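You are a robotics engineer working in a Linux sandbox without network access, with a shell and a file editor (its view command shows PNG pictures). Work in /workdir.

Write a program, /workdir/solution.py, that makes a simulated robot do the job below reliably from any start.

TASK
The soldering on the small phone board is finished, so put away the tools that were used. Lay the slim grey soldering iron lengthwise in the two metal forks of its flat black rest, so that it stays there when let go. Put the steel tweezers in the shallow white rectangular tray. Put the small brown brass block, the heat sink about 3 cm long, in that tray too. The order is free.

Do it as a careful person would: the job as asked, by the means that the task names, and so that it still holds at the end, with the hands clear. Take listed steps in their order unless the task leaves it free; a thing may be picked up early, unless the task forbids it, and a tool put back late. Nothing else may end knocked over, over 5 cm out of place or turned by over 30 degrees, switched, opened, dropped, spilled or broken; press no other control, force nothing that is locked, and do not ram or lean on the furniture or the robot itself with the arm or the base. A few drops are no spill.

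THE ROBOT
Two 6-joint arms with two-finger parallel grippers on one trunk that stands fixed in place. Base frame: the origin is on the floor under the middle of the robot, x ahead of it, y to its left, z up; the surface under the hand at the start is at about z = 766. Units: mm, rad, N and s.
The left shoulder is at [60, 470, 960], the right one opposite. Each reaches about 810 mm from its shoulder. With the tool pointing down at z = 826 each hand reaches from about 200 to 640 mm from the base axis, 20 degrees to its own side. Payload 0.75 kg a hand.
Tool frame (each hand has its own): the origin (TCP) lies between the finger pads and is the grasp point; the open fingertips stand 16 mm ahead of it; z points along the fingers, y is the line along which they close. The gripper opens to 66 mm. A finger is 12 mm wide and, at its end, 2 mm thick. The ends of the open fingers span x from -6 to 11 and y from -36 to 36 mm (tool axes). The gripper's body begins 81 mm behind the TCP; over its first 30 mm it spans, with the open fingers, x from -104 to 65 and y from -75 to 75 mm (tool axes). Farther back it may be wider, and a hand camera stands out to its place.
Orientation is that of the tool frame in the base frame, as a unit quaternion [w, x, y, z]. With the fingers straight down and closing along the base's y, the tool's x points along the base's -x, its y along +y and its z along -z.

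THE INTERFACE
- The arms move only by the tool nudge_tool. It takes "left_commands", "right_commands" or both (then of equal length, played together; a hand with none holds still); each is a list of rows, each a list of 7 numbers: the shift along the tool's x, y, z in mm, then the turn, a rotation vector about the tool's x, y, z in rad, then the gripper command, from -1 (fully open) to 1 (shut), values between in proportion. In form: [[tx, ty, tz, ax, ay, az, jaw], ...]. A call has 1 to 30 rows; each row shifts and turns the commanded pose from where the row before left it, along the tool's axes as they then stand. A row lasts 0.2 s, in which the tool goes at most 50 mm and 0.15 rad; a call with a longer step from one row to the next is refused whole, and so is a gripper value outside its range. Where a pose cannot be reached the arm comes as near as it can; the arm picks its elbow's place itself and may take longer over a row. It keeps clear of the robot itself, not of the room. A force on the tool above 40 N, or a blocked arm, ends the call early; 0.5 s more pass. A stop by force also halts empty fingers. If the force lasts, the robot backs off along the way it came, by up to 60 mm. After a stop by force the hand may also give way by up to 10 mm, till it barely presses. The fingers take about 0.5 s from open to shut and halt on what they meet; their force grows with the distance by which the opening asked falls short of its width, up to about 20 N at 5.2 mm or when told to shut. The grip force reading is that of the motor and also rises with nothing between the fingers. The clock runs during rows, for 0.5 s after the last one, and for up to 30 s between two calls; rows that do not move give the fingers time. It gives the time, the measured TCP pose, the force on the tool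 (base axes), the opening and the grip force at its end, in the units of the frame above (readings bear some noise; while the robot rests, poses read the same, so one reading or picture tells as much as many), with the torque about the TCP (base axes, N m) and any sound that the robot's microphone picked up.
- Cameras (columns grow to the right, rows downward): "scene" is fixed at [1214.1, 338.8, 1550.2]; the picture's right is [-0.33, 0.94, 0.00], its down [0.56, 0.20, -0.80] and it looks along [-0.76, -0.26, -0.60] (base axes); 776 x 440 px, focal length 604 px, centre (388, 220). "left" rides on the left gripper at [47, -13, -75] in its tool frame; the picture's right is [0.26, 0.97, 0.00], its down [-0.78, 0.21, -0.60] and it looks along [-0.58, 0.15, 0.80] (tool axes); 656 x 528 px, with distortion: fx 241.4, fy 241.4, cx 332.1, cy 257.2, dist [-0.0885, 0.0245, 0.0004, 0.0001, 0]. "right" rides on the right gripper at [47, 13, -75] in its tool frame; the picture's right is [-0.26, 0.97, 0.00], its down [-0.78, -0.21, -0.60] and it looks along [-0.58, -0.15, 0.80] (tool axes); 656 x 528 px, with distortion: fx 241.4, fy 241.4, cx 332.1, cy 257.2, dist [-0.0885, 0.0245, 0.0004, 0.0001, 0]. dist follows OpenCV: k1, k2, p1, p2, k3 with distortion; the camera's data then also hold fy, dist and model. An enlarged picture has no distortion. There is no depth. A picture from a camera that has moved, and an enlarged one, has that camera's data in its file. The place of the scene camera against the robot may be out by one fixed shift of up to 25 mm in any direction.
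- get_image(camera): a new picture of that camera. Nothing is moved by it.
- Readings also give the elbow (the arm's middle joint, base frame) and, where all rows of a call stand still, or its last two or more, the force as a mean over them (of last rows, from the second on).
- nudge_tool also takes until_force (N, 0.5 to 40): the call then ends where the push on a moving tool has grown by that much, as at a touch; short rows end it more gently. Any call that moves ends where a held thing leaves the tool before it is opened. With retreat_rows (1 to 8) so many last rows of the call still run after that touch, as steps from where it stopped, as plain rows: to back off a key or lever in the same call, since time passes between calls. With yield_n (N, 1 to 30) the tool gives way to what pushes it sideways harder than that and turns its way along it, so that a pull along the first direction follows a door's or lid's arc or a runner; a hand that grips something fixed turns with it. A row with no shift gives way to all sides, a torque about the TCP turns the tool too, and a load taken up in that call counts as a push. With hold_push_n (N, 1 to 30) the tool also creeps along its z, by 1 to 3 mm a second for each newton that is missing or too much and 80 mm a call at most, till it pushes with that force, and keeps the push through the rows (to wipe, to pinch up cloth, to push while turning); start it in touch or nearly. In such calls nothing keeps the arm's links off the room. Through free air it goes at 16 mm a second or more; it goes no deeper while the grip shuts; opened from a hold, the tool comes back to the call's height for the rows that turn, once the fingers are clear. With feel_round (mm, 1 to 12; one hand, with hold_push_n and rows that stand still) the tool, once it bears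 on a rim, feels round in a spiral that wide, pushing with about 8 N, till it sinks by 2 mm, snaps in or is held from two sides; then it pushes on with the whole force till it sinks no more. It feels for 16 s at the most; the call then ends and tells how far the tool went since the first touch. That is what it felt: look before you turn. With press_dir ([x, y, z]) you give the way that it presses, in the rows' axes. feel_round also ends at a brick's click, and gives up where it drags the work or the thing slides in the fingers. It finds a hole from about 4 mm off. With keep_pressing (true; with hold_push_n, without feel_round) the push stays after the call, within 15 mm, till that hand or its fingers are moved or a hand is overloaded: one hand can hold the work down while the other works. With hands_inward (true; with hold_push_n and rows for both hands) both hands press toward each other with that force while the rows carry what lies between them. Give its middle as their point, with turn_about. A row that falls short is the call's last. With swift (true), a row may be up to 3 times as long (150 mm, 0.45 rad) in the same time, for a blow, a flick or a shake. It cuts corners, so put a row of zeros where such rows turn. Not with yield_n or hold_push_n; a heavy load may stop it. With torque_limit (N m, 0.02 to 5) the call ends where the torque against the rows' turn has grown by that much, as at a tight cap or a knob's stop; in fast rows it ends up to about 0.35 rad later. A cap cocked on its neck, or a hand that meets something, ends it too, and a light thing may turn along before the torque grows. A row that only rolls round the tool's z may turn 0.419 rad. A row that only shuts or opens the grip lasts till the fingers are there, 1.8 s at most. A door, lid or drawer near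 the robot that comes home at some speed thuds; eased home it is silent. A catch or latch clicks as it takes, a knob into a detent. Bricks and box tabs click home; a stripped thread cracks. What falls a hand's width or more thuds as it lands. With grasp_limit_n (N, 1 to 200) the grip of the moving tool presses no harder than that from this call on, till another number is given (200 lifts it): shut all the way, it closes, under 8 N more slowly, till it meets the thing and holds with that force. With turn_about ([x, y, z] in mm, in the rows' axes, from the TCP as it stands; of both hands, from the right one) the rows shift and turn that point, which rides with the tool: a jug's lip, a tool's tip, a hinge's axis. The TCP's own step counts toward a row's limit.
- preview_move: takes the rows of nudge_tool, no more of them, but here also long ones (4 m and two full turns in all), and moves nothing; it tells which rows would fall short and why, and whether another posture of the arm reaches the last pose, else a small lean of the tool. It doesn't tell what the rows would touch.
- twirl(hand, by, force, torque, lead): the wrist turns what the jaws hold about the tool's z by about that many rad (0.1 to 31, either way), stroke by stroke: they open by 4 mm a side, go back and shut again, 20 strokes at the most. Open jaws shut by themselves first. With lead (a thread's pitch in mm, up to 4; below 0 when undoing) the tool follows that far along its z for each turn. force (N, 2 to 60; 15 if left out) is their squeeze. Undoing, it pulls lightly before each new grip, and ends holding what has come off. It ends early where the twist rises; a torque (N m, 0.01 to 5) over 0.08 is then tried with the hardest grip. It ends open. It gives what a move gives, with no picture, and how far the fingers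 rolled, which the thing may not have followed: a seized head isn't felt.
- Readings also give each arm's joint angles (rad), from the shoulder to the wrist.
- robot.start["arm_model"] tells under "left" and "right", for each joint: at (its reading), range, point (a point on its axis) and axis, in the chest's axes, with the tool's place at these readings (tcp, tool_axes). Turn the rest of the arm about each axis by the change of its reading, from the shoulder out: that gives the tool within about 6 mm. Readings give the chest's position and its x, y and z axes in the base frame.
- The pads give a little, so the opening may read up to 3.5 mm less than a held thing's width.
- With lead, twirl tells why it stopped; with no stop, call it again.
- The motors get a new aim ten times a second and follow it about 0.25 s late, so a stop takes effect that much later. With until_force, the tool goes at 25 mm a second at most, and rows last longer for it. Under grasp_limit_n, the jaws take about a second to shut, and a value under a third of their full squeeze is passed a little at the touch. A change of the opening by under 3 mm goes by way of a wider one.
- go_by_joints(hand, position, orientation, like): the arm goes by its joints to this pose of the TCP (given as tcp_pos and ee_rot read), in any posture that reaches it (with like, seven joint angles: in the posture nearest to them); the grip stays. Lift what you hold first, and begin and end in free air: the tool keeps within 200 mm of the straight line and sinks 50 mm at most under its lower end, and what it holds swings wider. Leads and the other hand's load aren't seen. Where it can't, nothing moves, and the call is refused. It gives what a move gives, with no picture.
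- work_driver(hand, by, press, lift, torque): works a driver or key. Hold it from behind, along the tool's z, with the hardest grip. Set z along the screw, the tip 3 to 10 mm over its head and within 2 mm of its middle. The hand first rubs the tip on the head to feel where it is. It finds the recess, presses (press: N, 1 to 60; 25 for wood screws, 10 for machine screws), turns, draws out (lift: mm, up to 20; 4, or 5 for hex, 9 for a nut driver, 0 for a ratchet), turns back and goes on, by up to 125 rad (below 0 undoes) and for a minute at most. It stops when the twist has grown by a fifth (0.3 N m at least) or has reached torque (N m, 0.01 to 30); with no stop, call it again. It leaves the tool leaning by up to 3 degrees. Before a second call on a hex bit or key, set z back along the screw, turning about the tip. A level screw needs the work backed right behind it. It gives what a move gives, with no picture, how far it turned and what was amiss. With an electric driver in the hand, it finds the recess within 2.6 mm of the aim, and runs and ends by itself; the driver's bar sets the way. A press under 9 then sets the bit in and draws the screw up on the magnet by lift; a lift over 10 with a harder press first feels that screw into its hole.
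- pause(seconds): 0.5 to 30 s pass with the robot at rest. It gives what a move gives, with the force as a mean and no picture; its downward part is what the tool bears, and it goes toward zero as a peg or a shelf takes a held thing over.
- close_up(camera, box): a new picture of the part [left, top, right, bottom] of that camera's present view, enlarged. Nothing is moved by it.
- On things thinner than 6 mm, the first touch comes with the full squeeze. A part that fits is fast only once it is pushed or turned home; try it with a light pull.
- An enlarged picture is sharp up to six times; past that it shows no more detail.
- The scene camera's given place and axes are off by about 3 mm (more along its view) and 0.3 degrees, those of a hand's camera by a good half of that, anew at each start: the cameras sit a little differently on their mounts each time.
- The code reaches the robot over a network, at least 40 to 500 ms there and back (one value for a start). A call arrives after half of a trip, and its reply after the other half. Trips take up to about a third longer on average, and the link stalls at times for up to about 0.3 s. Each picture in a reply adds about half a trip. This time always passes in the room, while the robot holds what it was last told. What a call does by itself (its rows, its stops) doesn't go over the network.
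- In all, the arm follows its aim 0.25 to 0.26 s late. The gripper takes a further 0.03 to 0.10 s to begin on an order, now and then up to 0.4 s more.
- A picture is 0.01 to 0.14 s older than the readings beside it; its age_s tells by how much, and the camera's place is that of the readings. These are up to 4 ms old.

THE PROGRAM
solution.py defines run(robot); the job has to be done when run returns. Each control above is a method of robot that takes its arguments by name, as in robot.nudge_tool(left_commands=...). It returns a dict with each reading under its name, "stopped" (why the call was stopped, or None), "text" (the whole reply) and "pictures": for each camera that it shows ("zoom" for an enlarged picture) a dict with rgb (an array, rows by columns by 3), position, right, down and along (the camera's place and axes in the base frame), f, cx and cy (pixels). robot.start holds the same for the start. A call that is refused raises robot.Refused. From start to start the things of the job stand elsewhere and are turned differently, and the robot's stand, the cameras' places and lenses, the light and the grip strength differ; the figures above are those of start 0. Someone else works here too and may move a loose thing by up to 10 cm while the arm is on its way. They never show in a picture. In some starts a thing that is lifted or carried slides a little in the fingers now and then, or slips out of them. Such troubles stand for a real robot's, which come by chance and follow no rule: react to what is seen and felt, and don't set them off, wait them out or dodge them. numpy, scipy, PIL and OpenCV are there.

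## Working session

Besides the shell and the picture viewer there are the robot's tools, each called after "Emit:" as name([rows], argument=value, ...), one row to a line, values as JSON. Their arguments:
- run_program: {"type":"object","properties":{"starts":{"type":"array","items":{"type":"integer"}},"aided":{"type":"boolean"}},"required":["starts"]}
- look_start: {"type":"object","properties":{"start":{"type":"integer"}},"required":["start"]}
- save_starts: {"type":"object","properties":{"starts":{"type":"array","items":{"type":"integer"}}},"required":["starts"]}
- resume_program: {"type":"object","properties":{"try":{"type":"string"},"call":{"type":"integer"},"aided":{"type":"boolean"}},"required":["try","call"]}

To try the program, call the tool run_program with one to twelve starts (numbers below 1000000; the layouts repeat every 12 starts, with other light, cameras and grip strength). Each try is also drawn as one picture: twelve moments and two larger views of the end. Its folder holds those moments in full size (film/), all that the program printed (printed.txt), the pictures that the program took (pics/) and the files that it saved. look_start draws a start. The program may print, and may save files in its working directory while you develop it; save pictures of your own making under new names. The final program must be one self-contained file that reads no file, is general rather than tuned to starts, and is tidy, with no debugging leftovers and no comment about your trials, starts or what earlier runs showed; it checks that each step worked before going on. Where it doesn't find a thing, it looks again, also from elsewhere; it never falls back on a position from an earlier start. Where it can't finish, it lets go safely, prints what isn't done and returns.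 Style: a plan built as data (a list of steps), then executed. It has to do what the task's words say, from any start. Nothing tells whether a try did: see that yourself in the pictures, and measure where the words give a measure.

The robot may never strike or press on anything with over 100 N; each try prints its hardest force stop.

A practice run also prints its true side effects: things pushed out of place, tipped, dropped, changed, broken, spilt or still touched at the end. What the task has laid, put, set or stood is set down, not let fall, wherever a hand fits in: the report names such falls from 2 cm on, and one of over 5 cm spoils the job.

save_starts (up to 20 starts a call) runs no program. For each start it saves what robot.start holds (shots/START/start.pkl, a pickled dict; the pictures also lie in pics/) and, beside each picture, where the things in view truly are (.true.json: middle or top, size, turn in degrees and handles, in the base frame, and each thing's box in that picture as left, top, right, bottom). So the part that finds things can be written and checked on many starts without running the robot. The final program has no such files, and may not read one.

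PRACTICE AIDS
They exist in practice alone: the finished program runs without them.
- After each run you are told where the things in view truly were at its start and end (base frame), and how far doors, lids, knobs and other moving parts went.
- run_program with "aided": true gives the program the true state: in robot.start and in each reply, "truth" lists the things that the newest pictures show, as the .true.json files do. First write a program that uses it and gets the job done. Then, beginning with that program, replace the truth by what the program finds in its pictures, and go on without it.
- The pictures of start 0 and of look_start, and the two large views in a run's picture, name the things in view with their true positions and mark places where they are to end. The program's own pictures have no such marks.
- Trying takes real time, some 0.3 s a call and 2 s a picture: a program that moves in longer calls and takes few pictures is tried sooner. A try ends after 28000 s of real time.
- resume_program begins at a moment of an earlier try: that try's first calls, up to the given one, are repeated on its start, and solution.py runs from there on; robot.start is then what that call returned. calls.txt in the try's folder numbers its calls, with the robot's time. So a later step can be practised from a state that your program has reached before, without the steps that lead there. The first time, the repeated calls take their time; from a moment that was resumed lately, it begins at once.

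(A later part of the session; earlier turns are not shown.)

```bash
cd /workdir && ls -la . src dev runs && cat src/10_head.py src/20_view.py
```

```text
.:
total 64
drwxr-xr-x  9 agent agent  4096 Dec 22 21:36 .
drwxr-xr-x 22 root  root   4096 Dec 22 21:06 ..
-rw-r--r--  1 agent agent 20751 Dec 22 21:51 built.py
drwxr-xr-x  2 agent agent  4096 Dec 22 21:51 dev
drwxr-xr-x  2 agent agent  4096 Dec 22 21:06 pics
drwxr-xr-x 10 agent agent  4096 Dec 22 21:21 runs
drwxr-xr-x 22 agent agent  4096 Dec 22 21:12 shots
-rw-r--r--  1 agent agent  3512 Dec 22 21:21 solution.py
drwxr-xr-x  2 agent agent  4096 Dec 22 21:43 src
drwxr-xr-x  3 agent agent  4096 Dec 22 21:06 start0
drwxr-xr-x  2 agent agent  4096 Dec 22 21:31 view

dev:
total 717464
drwxr-xr-x 2 agent agent     4096 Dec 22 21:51 .
drwxr-xr-x 9 agent agent     4096 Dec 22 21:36 ..
-rw-r--r-- 1 agent agent 21090497 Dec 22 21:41 003_start0_V.pkl
-rw-r--r-- 1 agent agent 25262832 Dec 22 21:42 003_start5_V.pkl
-rw-r--r-- 1 agent agent 84644799 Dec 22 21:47 004_start2_O.pkl
-rw-r--r-- 1 agent agent 89143517 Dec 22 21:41 004_start2_V.pkl
-rw-r--r-- 1 agent agent 86036261 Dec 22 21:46 004_start6_O.pkl
-rw-r--r-- 1 agent agent 89144649 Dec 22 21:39 004_start6_V.pkl
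-rw-r--r-- 1 agent agent 80453827 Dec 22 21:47 004_start7_O.pkl
-rw-r--r-- 1 agent agent 83562100 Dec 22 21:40 004_start7_V.pkl
-rw-r--r-- 1 agent agent 86035212 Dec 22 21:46 004_start9_O.pkl
-rw-r--r-- 1 agent agent 89143470 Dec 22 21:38 004_start9_V.pkl
-rw-r--r-- 1 agent agent     1720 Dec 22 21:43 S.py
-rw-r--r-- 1 agent agent     2457 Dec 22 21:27 base.py
-rw-r--r-- 1 agent agent    54128 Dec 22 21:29 fr.npy
-rw-r--r-- 1 agent agent      682 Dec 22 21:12 lay.py
-rw-r--r-- 1 agent agent     5210 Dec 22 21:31 loc.py
-rw-r--r-- 1 agent agent      622 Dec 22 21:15 m.py
-rw-r--r-- 1 agent agent      393 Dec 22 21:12 mont.py
-rw-r--r-- 1 agent agent     1022 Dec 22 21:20 t1.py
-rw-r--r-- 1 agent agent      339 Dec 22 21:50 t10.py
-rw-r--r-- 1 agent agent      331 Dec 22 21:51 t11.py
-rw-r--r-- 1 agent agent      496 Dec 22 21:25 t2.py
-rw-r--r-- 1 agent agent     1561 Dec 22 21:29 t3.py
-rw-r--r-- 1 agent agent     1416 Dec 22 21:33 t4.py
-rw-r--r-- 1 agent agent     1250 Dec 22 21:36 t5.py
-rw-r--r-- 1 agent agent     1412 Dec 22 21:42 t6.py
-rw-r--r-- 1 agent agent      964 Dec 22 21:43 t7.py
-rw-r--r-- 1 agent agent     1998 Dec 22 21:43 t8.py
-rw-r--r-- 1 agent agent     2628 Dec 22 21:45 t9.py

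runs:
total 40
drwxr-xr-x 10 agent agent 4096 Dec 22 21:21 .
drwxr-xr-x  9 agent agent 4096 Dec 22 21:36 ..
drwxr-xr-x  4 agent agent 4096 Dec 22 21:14 002_start5
drwxr-xr-x  4 agent agent 4096 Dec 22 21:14 002_start9
drwxr-xr-x  4 agent agent 4096 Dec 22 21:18 003_start0
drwxr-xr-x  4 agent agent 4096 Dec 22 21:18 003_start5
drwxr-xr-x  4 agent agent 4096 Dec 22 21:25 004_start2
drwxr-xr-x  4 agent agent 4096 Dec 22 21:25 004_start6
drwxr-xr-x  4 agent agent 4096 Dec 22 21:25 004_start7
drwxr-xr-x  4 agent agent 4096 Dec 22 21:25 004_start9

src:
total 36
drwxr-xr-x 2 agent agent  4096 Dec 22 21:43 .
drwxr-xr-x 9 agent agent  4096 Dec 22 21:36 ..
-rw-r--r-- 1 agent agent  2420 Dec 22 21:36 10_head.py
-rw-r--r-- 1 agent agent 10115 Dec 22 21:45 20_view.py
-rw-r--r-- 1 agent agent  8216 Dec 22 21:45 30_shapes.py
"""Put away the soldering tools: the iron into its rest, the tweezers and the heat sink into the tray.

The arms' readings are too rough for this, so all is measured in a bench frame: close-ups of the
scene camera give a map of the bench, each hand picture is located against that map, and wire
models of the things are fitted to the pictures' edges. Units are mm and rad.
"""
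from collections import namedtuple
from itertools import product

import cv2
import numpy as np
from scipy import sparse

MAT = 769.5                          # height of the work mat in the bench frame
AREA = (230, 790, -330, 400)         # the part of the bench that the arms can serve: x0, x1, y0, y1
EX, EY, UP = np.eye(3)
DEG = np.pi / 180


class Setback(Exception):
    """A step did not work; the job that it belongs to may be begun again."""


# ---------------------------------------------------------------- geometry

def norm(v):
    return np.linalg.norm(v, axis=-1)


def unit(v):
    v = np.asarray(v, float)
    return v / np.maximum(norm(v), 1e-9)[..., None]


def turn(vector):
    """The rotation matrix of a rotation vector."""
    return cv2.Rodrigues(np.array(vector, float))[0]


def turn_vector(matrix):
    return cv2.Rodrigues(np.array(matrix, float))[0].ravel()


def wrap(angle):
    return (angle + np.pi) % (2 * np.pi) - np.pi


class Pose(namedtuple("Pose", "p R")):
    """A frame: its origin p, and its axes as the columns of R."""

    def __call__(self, points):
        return np.asarray(points, float) @ self.R.T + self.p

    def __matmul__(self, other):
        return Pose(self(other.p), self.R @ other.R)

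    def __sub__(self, other):
        """The shift and the turn that take the other frame to this one."""
        return np.r_[self.p - other.p, turn_vector(self.R @ other.R.T)]

    def inverse(self):
        return Pose(-self.R.T @ self.p, self.R.T)

    def moved(self, step):
        return Pose(self.p + step[:3], turn(step[3:6]) @ self.R)

    def raised(self, height):
        return Pose(self.p + height * UP, self.R)

    @property
    def yaw(self):
        return np.arctan2(self.R[1, 0], self.R[0, 0])


def level(x, y, z, yaw=0.0):
    return Pose(np.array([x, y, z], float), turn(yaw * UP))


def bench_grid(step, z):
    x, y = np.meshgrid(np.arange(AREA[0], AREA[1], step), np.arange(AREA[2], AREA[3], step), indexing="ij")
    return np.stack([x, y, np.full(x.shape, z)], -1)


# ---------------------------------------------------------------- pictures

class View:
    """A picture with its camera's model and pose."""

    def __init__(self, picture):
        self.rgb = np.ascontiguousarray(picture["rgb"], np.uint8)
        axes = np.array([picture["right"], picture["down"], picture["along"]], float).T
        u, _, v = np.linalg.svd(axes)
        self.pose = Pose(np.array(picture["position"], float), u @ v)
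        self.focal = np.array([picture["f"], picture.get("fy", picture["f"])], float)
        self.centre = np.array([picture["cx"], picture["cy"]], float) - 0.5
        self.dist = np.array(picture.get("dist", np.zeros(5)), float)
        self.clear = np.zeros(self.rgb.shape[:2], np.uint8)
        self.clear[3:-3, 3:-3] = 1
        pixels = self.rgb[::4, ::4].reshape(-1, 3)
        self.white = pixels[pixels.min(1) >= np.percentile(pixels.min(1), 96)].mean(0)

    def project(self, points):
        d = (points - self.pose.p) @ self.pose.R
        depth = np.maximum(d[..., 2], 1e-3)
        x, y = np.clip(d[..., 0] / depth, -9, 9), np.clip(d[..., 1] / depth, -9, 9)
        if self.dist.any():
            k1, k2, p1, p2, k3 = self.dist
            r = np.minimum(x * x + y * y, 9)
            x, y = x * k + 2 * p1 * x * y + p2 * (r + 2 * x * x), y * k + p1 * (r + 2 * y * y) + 2 * p2 * x * y
        return np.stack([x, y], -1) * self.focal + self.centre

    def sample(self, image, points):
        """The image's values at a rows-by-columns array of points, and which of them can be seen."""
        at = self.project(points).astype(np.float32)
        return (cv2.remap(image, at, None, cv2.INTER_LINEAR, borderMode=cv2.BORDER_REPLICATE),
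                cv2.remap(self.clear, at, None, cv2.INTER_NEAREST) > 0)

    def sees(self, points):
        return self.sample(self.clear, points[None])[1][0]

    def hide(self, points):
        """Leave out the part of the picture that these points enclose."""
        cv2.fillConvexPoly(self.clear, cv2.convexHull(self.project(points).round().astype(np.int32)), 0)

    def pixel(self, points):
        """About how large a pixel is at these points."""
        return norm(points - self.pose.p) / self.focal[0]

    def tones(self):
        return cv2.GaussianBlur(np.log(self.rgb.astype(np.float32) + 25), (0, 0), 0.6)


def overhead(views, step, z):
    """The views of one camera as a white-balanced picture of the plane at height z, and its valid part."""
    grid = bench_grid(step, z)
    picture, valid = np.zeros(grid.shape, np.float32), np.zeros(grid.shape[:2], bool)
    for view in views:
        blur = 0.4 * step * view.focal[0] / norm(view.pose.p - grid.mean((0, 1)))
        part, seen = view.sample(cv2.GaussianBlur(view.rgb, (0, 0), blur), grid)
        picture[seen] = part[seen] / view.white
        valid |= seen
    return picture, valid


def grey(picture):
    return np.log(picture.astype(np.float32) @ np.float32([0.2, 0.45, 0.35]) + 0.1)


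Sighting = namedtuple("Sighting", "view marks rays weights")


class Bench:
    """A map of landmarks: patches of the scene camera's view, whose heights the hand cameras settle."""

    STEP, HALF = 0.5, 14

    def __init__(self, tiles):
        picture, valid = overhead(tiles, self.STEP, MAT)
        self.blurred = [cv2.GaussianBlur(grey(picture), (0, 0), blur) for blur in (0.7, 1.4, 2.4)]
        inner = cv2.erode(valid.astype(np.uint8), np.ones((41, 41)), borderValue=0)
        corner = cv2.cornerMinEigenVal(self.blurred[1], 17) * inner
        self.cells = np.argwhere((corner == cv2.dilate(corner, np.ones((15, 15)))) & (corner > 8e-6))
        self.marks = bench_grid(self.STEP, MAT)[tuple(self.cells.T)]
        self.camera = tiles[0].pose
        self.sightings = []

    def match(self, view, reach):
        """Find the landmarks within reach of where the view's pose puts them."""
        span = int(reach / self.STEP)
        side = np.arange(-self.HALF - span, self.HALF + span + 1) * self.STEP
        window = np.stack(np.broadcast_arrays(side[:, None], side, 0), -1)
        image = cv2.GaussianBlur(grey(view.rgb / view.white), (0, 0), 0.6)
        steep = unit(view.pose.p - self.marks)[:, 2]
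        found = []
        for k in np.flatnonzero(view.sees(self.marks) & (steep > 0.42)):
            pixel = view.pixel(self.marks[k])
            i, j = self.cells[k] - self.HALF
            patch = self.blurred[np.searchsorted([0.6, 1.2], pixel)][i:, j:][:2 * self.HALF + 1, :2 * self.HALF + 1]
            fit = cv2.matchTemplate(view.sample(image, self.marks[k] + window)[0], patch, cv2.TM_CCOEFF_NORMED)
            a, b = np.unravel_index(fit.argmax(), fit.shape)
            if fit[a, b] < 0.78 or min(a, b) == 0 or max(a, b) == 2 * span:
                continue
            c = fit[a - 1:a + 2, b - 1:b + 2].astype(float)
            skew = (c[2, 0] + c[0, 2] - c[0, 0] - c[2, 2]) / 4
            bend = np.array([[2 * c[1, 1] - c[0, 1] - c[2, 1], skew], [skew, 2 * c[1, 1] - c[1, 0] - c[1, 2]]])
            if np.linalg.det(bend) <= 1e-7:
                continue
            slack = np.linalg.inv(bend)
            peak = np.clip(slack @ [c[2, 1] - c[0, 1], c[1, 2] - c[1, 0]] / 2, -1, 1)
            spot = self.marks[k] + np.r_[peak + (a - span, b - span), 0] * self.STEP
            spread = 0.01 * (1.03 - c[1, 1]) * slack + (0.25 * pixel / steep[k]) ** 2 * np.eye(2)
            found.append((k, unit(view.pose.inverse()(spot)), np.linalg.cholesky(np.linalg.inv(spread)).T))
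        return Sighting(view, *map(np.array, zip(*found))) if len(found) >= 12 else None

    def locate(self, view, doubt):
        """Correct the view's pose, which may be out by doubt. Gives the pose's covariance, or None."""
        if doubt > 8:
            seen = self.match(view, doubt)
            if seen is None:
                return None
            ok, rotation, shift, agreeing = cv2.solvePnPRansac(
                self.marks[seen.marks], seen.rays[:, :2] / seen.rays[:, 2:], np.eye(3), None,
                iterationsCount=2000, reprojectionError=0.012, flags=cv2.SOLVEPNP_SQPNP)
            if not ok or len(agreeing) < 15:
                return None
            view.pose = Pose(shift.ravel(), turn(rotation.ravel())).inverse()
        seen = self.match(view, 7)
        if seen is not None:
            self.adjust([seen], False)
            seen = self.match(view, 4)
        if seen is None:
            return None
        covariance, agreeing = self.adjust([seen], False)
        if agreeing < max(12, 0.4 * len(seen.marks)):
            return None
        if all(norm(view.pose.p - old.view.pose.p) > 25 for old in self.sightings):
            self.sightings.append(seen)
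            if len(self.sightings) > 2:
                self.adjust(self.sightings, True)
        return covariance

    def adjust(self, sightings, remap):
        """Robust bundle adjustment of the views' poses, the landmarks' heights and the scene camera's tilt."""
        count = len(self.marks)
        size = count + 2 + 6 * len(sightings)
        for tolerance in (4, 3, 2, 2, 2) if remap else (20, 10, 6, 4, 3, 2, 2, 2):
            sight = self.marks - self.camera.p
            slide = sight / sight[:, 2:]
            swing = np.stack([np.cross(axis, sight) for axis in (EX, EY)], -1)
            swing = (swing - slide[:, :, None] * swing[:, 2:])[:, :2]
            blocks, errors = [], []
            for i, (view, k, rays, weights) in enumerate(sightings):
                ray = rays @ view.pose.R.T
                ray /= ray[:, 2:]
                arm = ray * (self.marks[k, 2:] - view.pose.p[2])
                motion = np.stack([np.broadcast_to(a, arm.shape) for a in np.eye(3)]
                                  + [np.cross(a, arm) for a in np.eye(3)], -1)
                slope = np.concatenate([(ray - slide[k])[:, :2, None], -swing[k],
                                        (motion - ray[:, :, None] * motion[:, 2:])[:, :2]], -1)
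                error = (weights @ (self.marks[k] - view.pose.p - arm)[:, :2, None])[..., 0]
                trust = 1 / np.sqrt(1 + (norm(error) / tolerance) ** 2)
                columns = np.c_[k, np.tile(count + np.r_[0:2, 2 + 6 * i:8 + 6 * i], (len(k), 1))].repeat(2, 0)
                values = (weights @ slope * trust[:, None, None]).ravel()
                blocks.append(sparse.csr_matrix((values, columns.ravel(), np.arange(2 * len(k) + 1) * 9),
                                                (2 * len(k), size)))
                errors.append((error * trust[:, None]).ravel())
            system = sparse.vstack(blocks).tocsc()[:, 0 if remap else -6:]
            normal, pull = (system.T @ system).toarray(), system.T @ np.concatenate(errors)
            if remap:
                height = self.marks[:, 2] - MAT
                flatness = 1 / (2 + height ** 2)
                normal[np.diag_indices(count + 2)] += np.r_[flatness, 1e4, 1e4]
                pull[:count] -= flatness * height
            step = np.linalg.solve(normal + 1e-6 * np.eye(len(pull)), pull)
            for seen, change in zip(sightings, step[-6 * len(sightings):].reshape(-1, 6)):
                seen.view.pose = seen.view.pose.moved(change)
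            if remap:
                tilt = turn([*step[count:count + 2], 0])
                self.camera = Pose(self.camera.p, tilt @ self.camera.R)
                tilted = sight @ tilt.T
                self.marks = self.camera.p + tilted * ((sight[:, 2] + step[:count]) / tilted[:, 2])[:, None]
        return 9 * np.linalg.inv(normal[-6:, -6:]), int((norm(error) < 3).sum())

    def rescale(self, factor, views):
        """Scale the map, with these views and its own, about the mat's point under the scene camera."""
        foot = np.r_[self.camera.p[:2], MAT]

        def scaled(pose):
            return Pose(foot + (pose.p - foot) * factor, pose.R)

        self.marks = foot + (self.marks - foot) * factor
        self.camera = scaled(self.camera)
        for view in set(views) | {seen.view for seen in self.sightings}:
            view.pose = scaled(view.pose)
        return scaled
```

```bash
cd /workdir && cat src/30_shapes.py dev/S.py dev/base.py dev/t5.py dev/t9.py dev/t10.py
```

```text
# ---------------------------------------------------------------- shapes
# A shape is a function of the eye's place that gives points on its visible edges, and their directions.
# Each thing's x runs along its length, toward the tips of the iron and of the tweezers.

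def along(segments, spacing=2.0):
    points, directions = [], []
    for a, b in np.asarray(segments, float):
        count = max(2, round(norm(b - a) / spacing))
        points.append(a + (b - a) * (np.arange(count)[:, None] + 0.5) / count)
        directions.append(np.tile(unit(b - a), (count, 1)))
    return np.vstack(points), np.vstack(directions)


def hidden(points, eye, boxes):
    """Which points lie behind one of the boxes, each given by its lowest and its highest corner."""
    ray = eye - points + 1e-9
    covered = np.zeros(len(points), bool)
    for low, high in np.asarray(boxes, float):
        a, b = (low + 0.05 - points) / ray, (high - 0.05 - points) / ray
        covered |= np.maximum(np.minimum(a, b).max(1), 0) < np.maximum(a, b).min(1)
    return covered


def box_edges(box):
    corners = np.array(list(product(*zip(*box))), float)
    return [(a, b) for a in corners for b in corners if (a != b).sum() == 1 and (a <= b).all()]


def solid(boxes, segments, spacing=2.0):
    points, directions = along(segments, spacing)

    def shape(eye):
        shown = ~hidden(points, eye, boxes)
        return points[shown], directions[shown]

    return shape


def rectangle(x, y, z):
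    corners = [(x, y, z), (-x, y, z), (-x, -y, z), (x, -y, z)]
    return list(zip(corners, corners[1:] + corners[:1]))


BLOCK_BOX = ((-13.5, -10.5, 0), (13.5, 10.5, 9))
block_shape = solid([BLOCK_BOX], box_edges(BLOCK_BOX), 1.5)

TRAY_BOX = ((-60, -40, 0), (60, 40, 12))
TRAY_INSIDE, TRAY_FLOOR = np.array([58.0, 38.0]), 2.0
TRAY_WALLS = [((-60, -40, 0), (60, 40, 2)), ((-60, -40, 0), (-58, 40, 12)), ((58, -40, 0), (60, 40, 12)),
              ((-60, -40, 0), (60, -38, 12)), ((-60, 38, 0), (60, 40, 12))]
tray_shape = solid(TRAY_WALLS, box_edges(TRAY_BOX) + rectangle(*TRAY_INSIDE, 12))

REST_PLATE = ((-85, -35, 0), (85, 35, 8))
FORKS, FORK_SEAT = (-55.0, 25.0), 29.0
FORK_BOXES = [((x - 3, y0, z0), (x + 3, y1, z1)) for x in FORKS
              for y0, y1, z0, z1 in ((-19, 19, 8, FORK_SEAT), (-19, -11, FORK_SEAT, 43), (11, 19, FORK_SEAT, 43))]
FORK_EDGES = [edge for box in FORK_BOXES for edge in box_edges(box)]
rest_shape = solid([REST_PLATE] + FORK_BOXES, box_edges(REST_PLATE) + FORK_EDGES)

IRON_PROFILE = np.array([(-95.5, 3), (-63, 6.3), (3, 7.2), (22, 7.8), (38, 7), (46, 8.8), (49.5, 7), (49.6, 2.8),
                         (78, 2.8), (95.5, 0.5)])
IRON_RINGS = (-63.0, 3.0, 49.5)


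def iron_radius(x):
    return np.interp(x, *IRON_PROFILE.T)


def iron_shape(eye):
    distance, bearing = np.hypot(eye[1], eye[2]), np.arctan2(eye[2], eye[1])

    def surface(x, angle):
        return np.stack([x, iron_radius(x) * np.cos(bearing + angle), iron_radius(x) * np.sin(bearing + angle)], -1)

    x = np.tile(np.r_[-94:46:2.0, 52:92:2.0], 2)
    rim = np.arccos(np.minimum(iron_radius(x) / distance, 1)) * np.repeat([1, -1], len(x) // 2)
    ring, angle = np.array(list(product(IRON_RINGS, np.linspace(-1, 1, 11)))).T
    points = np.vstack([surface(x, rim), surface(ring, angle)])
    return points, unit(np.vstack([surface(x + 0.5, rim), surface(ring, angle + 0.05)]) - points)


TWEEZERS_HALF, TWEEZERS_HINGE, TWEEZERS_SPREAD, LEAF = 60.0, -42.0, 0.095, 1.4


def tweezers_half_width(x, spread=TWEEZERS_SPREAD):
    return LEAF + spread * np.maximum(np.asarray(x, float) - TWEEZERS_HINGE, 0)


def tweezers_shape(eye, spread=TWEEZERS_SPREAD):
    """Two leaves that stand on edge: both rims of each top, and the foot of the face toward the eye."""
    x = np.array([-TWEEZERS_HALF, TWEEZERS_HINGE, -20, 0, 20, 40, TWEEZERS_HALF])
    z = np.array([4, 4.6, 5, 5, 4.2, 2.5, 0.6])
    outer, side = tweezers_half_width(x, spread), np.sign(eye[1])
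    lines = [np.c_[x, s * outer, z] for s in (1, -1)] + [np.c_[x, s * (outer - LEAF), z][2:] for s in (1, -1)]
    if abs(eye[1]) > 0.3 * abs(eye[2]):
        lines.append(np.c_[x, side * outer, -z])
    points, directions = along([pair for line in lines for pair in zip(line, line[1:])])
    ends = [(x[0], -LEAF, LEAF, z[0])] + [(x[-1], s * outer[-1], s * (outer[-1] - LEAF), z[-1]) for s in (1, -1)]
    caps, across = along([((u, y0, w), (u, y1, w)) for u, y0, y1, w in ends], 0.3)
    return np.vstack([points, caps]), np.vstack([directions, across])


FINGER_END = np.array([3.0, 0.0, 16.0])    # midway between the fingertips, in the tool frame


def fingers_shape(opening):
    """The outline of the fingertips as their own hand's camera sees it."""
    lines = np.array([((8.5, 0, 16), (-1.25, 0, 16)), ((-1.25, 0, 16), (-4.85, 0, -4)),
                      ((8.5, 1.2, 16), (14.5, 3.8, -4))]) + opening / 2 * EY
    return solid([], np.vstack([lines, lines * (1, -1, 1)]), 1.0)


def finger_parts(opening):
    """Convex point sets, in the tool frame, that hold what the gripper hides from its camera."""
    tip = list(product((-2.5, 9.5), (-0.7, 2), (17,)))
    knee = list(product((-13, 26), (-0.7, 10), (-36,)))
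    root = list(product((-16, 32), (-1, 14), (-34, -52))) + list(product((-200, 28), (-3, 30), (-72,)))
    return [(np.array(part) + opening / 2 * EY) * (1, side, 1) for side in (1, -1) for part in (tip + knee, knee + root)]


# ---------------------------------------------------------------- fitting shapes to pictures

OFFSETS = np.linspace(-3, 3, 25)
Fit = namedtuple("Fit", "pose support scale")


class Edges:
    """The edges in one view."""

    def __init__(self, view):
        self.view = view
        tones = view.tones()
        self.slopes = [cv2.Sobel(tones, -1, *order, scale=1 / 8) for order in ((1, 0), (0, 1))]

    def probe(self, points, directions, reach):
        """Look across each edge: how strong the edges within reach are, how far off, and which way that is."""
        view = self.view
        across = np.cross(directions, unit(points - view.pose.p))
        usable = norm(across) > 0.3
        across = unit(across)
        reach = np.maximum(reach, 0.8 * view.pixel(points))
        line = points[:, None] + across[:, None] * (reach[:, None] * OFFSETS)[..., None]
        (dx, seen), (dy, _) = (view.sample(slope, line) for slope in self.slopes)
        tx, ty = unit(view.project(points + 0.5 * directions) - view.project(points)).T[:, :, None, None]
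        strength = np.maximum(norm(dx * ty - dy * tx) - 1.5 * norm(dx * tx + dy * ty), 0)
        crest = strength / (cv2.dilate(strength, np.ones((1, 9))) + 1e-6)
        answer = strength ** 2 / (strength ** 2 + 0.03 ** 2) * crest ** 6 * np.exp(-OFFSETS ** 2 / 2) * seen
        offset = (answer ** 2 @ OFFSETS) / ((answer ** 2).sum(1) + 1e-9) * reach
        return answer.max(1), offset, across, usable & seen[:, len(OFFSETS) // 2]


def fit(shape, pose, views, freedom, reach=3.0, stretch=1e-6):
    """Fit a shape to the views' edges. freedom: how far its six coordinates are expected to stray."""
    first, scale, support = pose, 1.0, 0.0
    stiffness = 1 / np.r_[freedom, stretch] ** 2
    pictures = [Edges(view) for view in views if view.sees(pose(shape(pose.inverse()(view.pose.p))[0])).sum() > 8]
    for width in np.r_[np.geomspace(reach, 0.5, 14), 0.5, 0.5]:
        normal, pull = np.diag(stiffness), stiffness * np.r_[first - pose, 1 - scale]
        answers = [np.zeros(10)]
        for edges in pictures:
            points, directions = shape(pose.inverse()(edges.view.pose.p) / scale)
            points = pose(points * scale)
            answer, offset, across, seen = edges.probe(points, directions @ pose.R.T, width)
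            arm = points - pose.p
            slope = np.c_[across, np.cross(arm, across), (arm * across).sum(1)]
            weight = answer * seen / (width ** 2 + edges.view.pixel(points) ** 2) / 3
            normal, pull = normal + slope.T * weight @ slope, pull + slope.T @ (weight * offset)
            answers.append(answer[seen])
        step = np.linalg.solve(normal, pull)
        pose, scale, support = pose.moved(step), scale + step[6], np.concatenate(answers).mean()
    return Fit(pose, support, scale)


import glob,pickle,json,time,sys,os
exec(compile(''.join(open(f).read() for f in sorted(glob.glob('/workdir/src/*.py'))),'/workdir/built.py','exec'))
open('/workdir/built.py','w').write(''.join(open(f).read() for f in sorted(glob.glob('/workdir/src/*.py'))))
np.set_printoptions(suppress=True,precision=2,linewidth=190)
def save(n,im): cv2.imwrite(f'/workdir/view/{n}.png',im[...,::-1] if im.ndim==3 else im)
def qm(q):
    from scipy.spatial.transform import Rotation as Rot
    return Rot.from_quat([q[1],q[2],q[3],q[0]]).as_matrix()
def grid(ims,cols):
    H=max(i.shape[0] for i in ims);W=max(i.shape[1] for i in ims);M=np.zeros(((len(ims)+cols-1)//cols*H,cols*W,3),np.uint8)
    for k,i in enumerate(ims): M[k//cols*H:k//cols*H+i.shape[0],k%cols*W:k%cols*W+i.shape[1]]=i
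    return M
def truth(s):
    seen={}
    for c in ['scene','left','right']:
        for t in json.load(open(f'/workdir/shots/{s}/pics/000_{c}.true.json'))['things']:
            seen.setdefault((t['name'],'top' in t),t)
    return seen
def overlay(view,items,size=520,pad=8,gamma=.7):
    U=[view.project(p(s*sh(p.inverse()(view.pose.p)/s)[0])) for sh,p,s in items]
    lo=np.vstack(U).min(0)-pad;hi=np.vstack(U).max(0)+pad
    lo=np.maximum(lo,0);hi=np.minimum(hi,view.rgb.shape[1::-1])
    if (hi-lo).min()<5: return np.zeros((5,5,3),np.uint8)
    k=size/(hi-lo).max();M=np.array([[k,0,-k*lo[0]],[0,k,-k*lo[1]]])
    im=cv2.warpAffine((255*(view.rgb/255.)**gamma).astype(np.uint8),M,tuple(((hi-lo)*k).astype(int)),flags=cv2.INTER_CUBIC)
    for u,c in zip(U,((255,0,0),(0,255,0),(255,0,255),(255,255,0))):
        for a in (u-lo)*k: cv2.circle(im,tuple((a.clip(-1e4,1e4)*4).round().astype(int).tolist()),3,c,-1,cv2.LINE_AA,2)
    return im
import numpy as np, cv2, pickle, json
from scipy.spatial.transform import Rotation as Rot
from scipy.optimize import least_squares
np.set_printoptions(suppress=True,precision=2,linewidth=170)
class Cam:
    def __init__(s,p):
        s.rgb=p['rgb']; s.pos=np.array(p['position'],float)
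        R=np.array([p['right'],p['down'],p['along']]).T
        u,_,v=np.linalg.svd(R); s.R=u@v
        s.f=p['f'];s.fy=p.get('fy',p['f']);s.c=np.array([p['cx'],p['cy']]);s.d=p.get('dist')
    def proj(s,X):
        d=(np.asarray(X,float)-s.pos)@s.R
        z=np.maximum(d[...,2],1e-3);x=d[...,0]/z;y=d[...,1]/z
        if s.d is not None:
            k1,k2,p1,p2,k3=s.d;r=np.minimum(x*x+y*y,9);k=1+r*(k1+r*(k2+r*k3))
            x,y=x*k+2*p1*x*y+p2*(r+2*x*x),y*k+p1*(r+2*y*y)+2*p2*x*y
        return np.stack([x*s.f+s.c[0],y*s.fy+s.c[1]],-1)
    def ortho(s,x0,x1,y0,y1,res,z=769.5):
        X,Y=np.meshgrid(np.arange(x0,x1,res),np.arange(y0,y1,res),indexing='ij')
        u=s.proj(np.stack([X,Y,np.full_like(X,z)],-1)).clip(-1e4,1e4).astype(np.float32)
        h,w=s.rgb.shape[:2]
        ok=(u[...,0]>1)&(u[...,0]<w-2)&(u[...,1]>1)&(u[...,1]<h-2)
        return cv2.remap(s.rgb,u,None,cv2.INTER_LINEAR),ok
def truth(s):
    seen={}
    for c in ['scene','left','right']:
        for t in json.load(open(f'shots/{s}/pics/000_{c}.true.json'))['things']:
            seen.setdefault((t['name'],'top' in t),t)
    return seen
def save(n,im): cv2.imwrite(f'view/{n}.png',im[...,::-1] if im.ndim==3 else im)
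def qm(q): return Rot.from_quat([q[1],q[2],q[3],q[0]]).as_matrix()
J=[0,1,3,4,5,6]
class Kin:
    def __init__(s,st,h):
        m=st['arm_model'][h];c=np.array(st['chest position'])
        s.at=np.array(m['at'])[J];s.pt=np.array(m['point'])[J]+c;s.ax=np.array(m['axis'])[J];s.ax/=np.linalg.norm(s.ax,axis=1)[:,None]
        s.tcp=np.array(m['tcp'])+c;s.R=Rot.from_matrix(np.array(m['tool_axes']).T).as_matrix()
    def fk(s,q):
        R=np.eye(3);t=np.zeros(3);A=[];P=[]
        for a,p,d in zip(s.ax,s.pt,q-s.at):
            A.append(R@a);P.append(R@p+t)
            r=cv2.Rodrigues(a*d)[0];t=t+R@(p-r@p);R=R@r
        p=R@s.tcp+t;A=np.array(A)
        return p,R@s.R,np.vstack([np.cross(A,p-np.array(P)).T,A.T])
    def ik(s,p,R,q):
        q=np.array(q,float)
        for i in range(20):
            p0,R0,Jm=s.fk(q)
            e=np.r_[p-p0,Rot.from_matrix(R@R0.T).as_rotvec()]
            d=np.linalg.solve(Jm,e);q+=d/max(1,abs(d).max()/.3)
        return q
from S import *
for run in sys.argv[1:]:
    L=pickle.load(open(f'runs/{run}/log.pkl','rb'));t=time.time()
    tiles=[View(e[1]['pictures']['zoom']) for e in L if e[0]=='tile']
    w=View(L[0][1]['pictures']['scene']).white
    for v in tiles: v.white=w
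    B=Bench(tiles);V=[];c0=B.camera;t1=time.time();bad=0
    for e in L:
        if e[0]=='move': r=e[4]
        if e[0]=='pic':
            h=e[1];v=View(e[2]['pictures'][h]);v.read=v.pose;v.h=h;v.r=r;v.zoom=False
            v.cov=B.locate(v,35)
            if v.cov is not None: V.append(v)
            else: bad+=1
        if e[0]=='zoom' and v.cov is not None:
            z=View(e[2]['pictures']['zoom']);z.parent=v;z.h=h;z.r=r;z.zoom=True;z.read=v.read;z.white=v.white;V.append(z)
    for v in V:
        if not v.zoom: v.cov=B.locate(v,5)
    for v in V:
        if v.zoom: v.pose=v.parent.pose
    for v in tiles: v.pose=B.camera
    hz=B.marks[:,2]-MAT
    print(run,len(B.marks),len(V),'bad',bad,'t',round(t1-t,1),round(time.time()-t1,1),'tilt',(B.camera-c0)[3:]/DEG,np.histogram(hz[hz!=0],np.arange(-4.25,4,.5))[0],np.median([np.sqrt(np.diag(v.cov))*[1,1,1,57,57,57] for v in V if not v.zoom and v.cov is not None],0))
    pickle.dump((tiles,V,L[0][1]),open(f'dev/{run}_V.pkl','wb'))
from S import *
MT={'left':Pose(np.array([47.1,-12.5,-75.5]),turn([-0.5436,-0.4184,1.2643])),'right':Pose(np.array([47.1,12.5,-75.5]),turn([-0.4477,-0.5828,1.7591]))}
ims=[]
L=pickle.load(open(f'runs/003_start0/log.pkl','rb'))
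for e in L:
    if e[0]=='move': r=e[4]
    if e[0]=='pic' and e[1]=='right' and (r['right_opening']<60 or not ims):
        v=View(e[2]['pictures']['right']);v.pose=MT['right']
        if not ims: F=fit(fingers_shape(66),level(0,0,0),[v],[2,2,2,.002,.002,.002],2).pose
        for p in finger_parts(r['right_opening']): v.hide(F(p))
        im=v.rgb.copy();im[v.clear==0,0]=160;ims.append(im[::2,::2])
save('b',grid(ims,3))
for run in('004_start9','004_start6','004_start7','004_start2'):
    tiles,V,st=pickle.load(open(f'dev/{run}_V.pkl','rb'));T={(t['name'],'top' in t):t for t in st['truth']}
    V=[v for v in V if v.zoom or v.cov is not None]
    for h in MT:
        v=View(st['pictures'][h]);v.pose=MT[h];F=fit(fingers_shape(66),level(0,0,0),[v],[2,2,2,.002,.002,.002],2).pose
        for v in V:
            if v.h==h:
                for p in finger_parts(66): v.hide((v.pose@MT[h].inverse()@F)(p))
    far=tiles+[v for v in V if v.zoom]
    t=T['parts tray',True];p=level(*np.array(t['top'])-[0,0,2],90*DEG)
    f=max((fit(tray_shape,p.moved([a,b,0,0,0,0]),far[-6:],[9,9,1,.02,.02,.05],4,.015) for a in(-20,-12,-4) for b in(-8,0,8,16,24)),key=lambda f:f.support)
    o=np.r_[(f.pose.p-p.p)[:2],0];k=f.scale;c=np.r_[p.p[:2],MAT];m=lambda x:c+o+(np.array(x,float)-c)*k
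    P={'tray':f.pose}
    t=T['soldering iron',False];P['iron']=level(*m(t['centre']),(t['yaw']+90)*DEG)
    t=T['steel tweezers',False];P['tweezers']=level(*m(t['centre'])+[-4,0,0],(t['yaw']+90)*DEG)
    t=T['brass heat sink',False];P['block']=level(*m(t['centre'])-[0,0,4.5],t['yaw']*DEG)
    t=T['iron rest',True];R=turn((t['yaw']+180)*DEG*UP)@turn(-7*DEG*EY);P['rest']=Pose(m(t['top'])-R@[-15,0,25],R)
    out={}
    for n,p in P.items():
        sh=globals()[n+'_shape'];fr=[9,9,2,.05,.05,.1] if n in('rest','tray') else [9,9,2,.001,.02,.1]
        f=max((fit(sh,p.moved([a,b,0,0,0,0]),far,fr,3,.015) for a in(-3,3) for b in(-3,3)),key=lambda f:f.support)
        near=sorted([v for v in V if not v.zoom and v.sees(f.pose.p[None])[0]],key=lambda v:norm(v.pose.p-f.pose.p))[:12:3]
        f=fit(sh,f.pose,far+near,fr,1.5,.015)
        print(run,n,(f.pose-p)*[1,1,1,57,57,57],round(f.support,2),round(f.scale,4),f.pose.p[2].round(1),f.pose.R[2,:2]/DEG)
        out[n]=(f,[v for v in far+near if v.sees(f.pose(sh(f.pose.inverse()(v.pose.p))[0])).mean()>.25])
    pickle.dump((out,tiles,V),open(f'dev/{run}_O.pkl','wb'))
from S import *
ims=[]
for run,n,k in(('004_start9','iron',4),('004_start9','rest',4),('004_start7','block',4)):
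    out,_,_=pickle.load(open(f'dev/{run}_O.pkl','rb'));f,V=out[n]
    V=[V[i] for i in np.linspace(0,len(V)-3,k).astype(int)]
    ims+=[overlay(v,[(globals()[n+'_shape'],f.pose,f.scale)],440) for v in V]
save('a',grid(ims,4))
```

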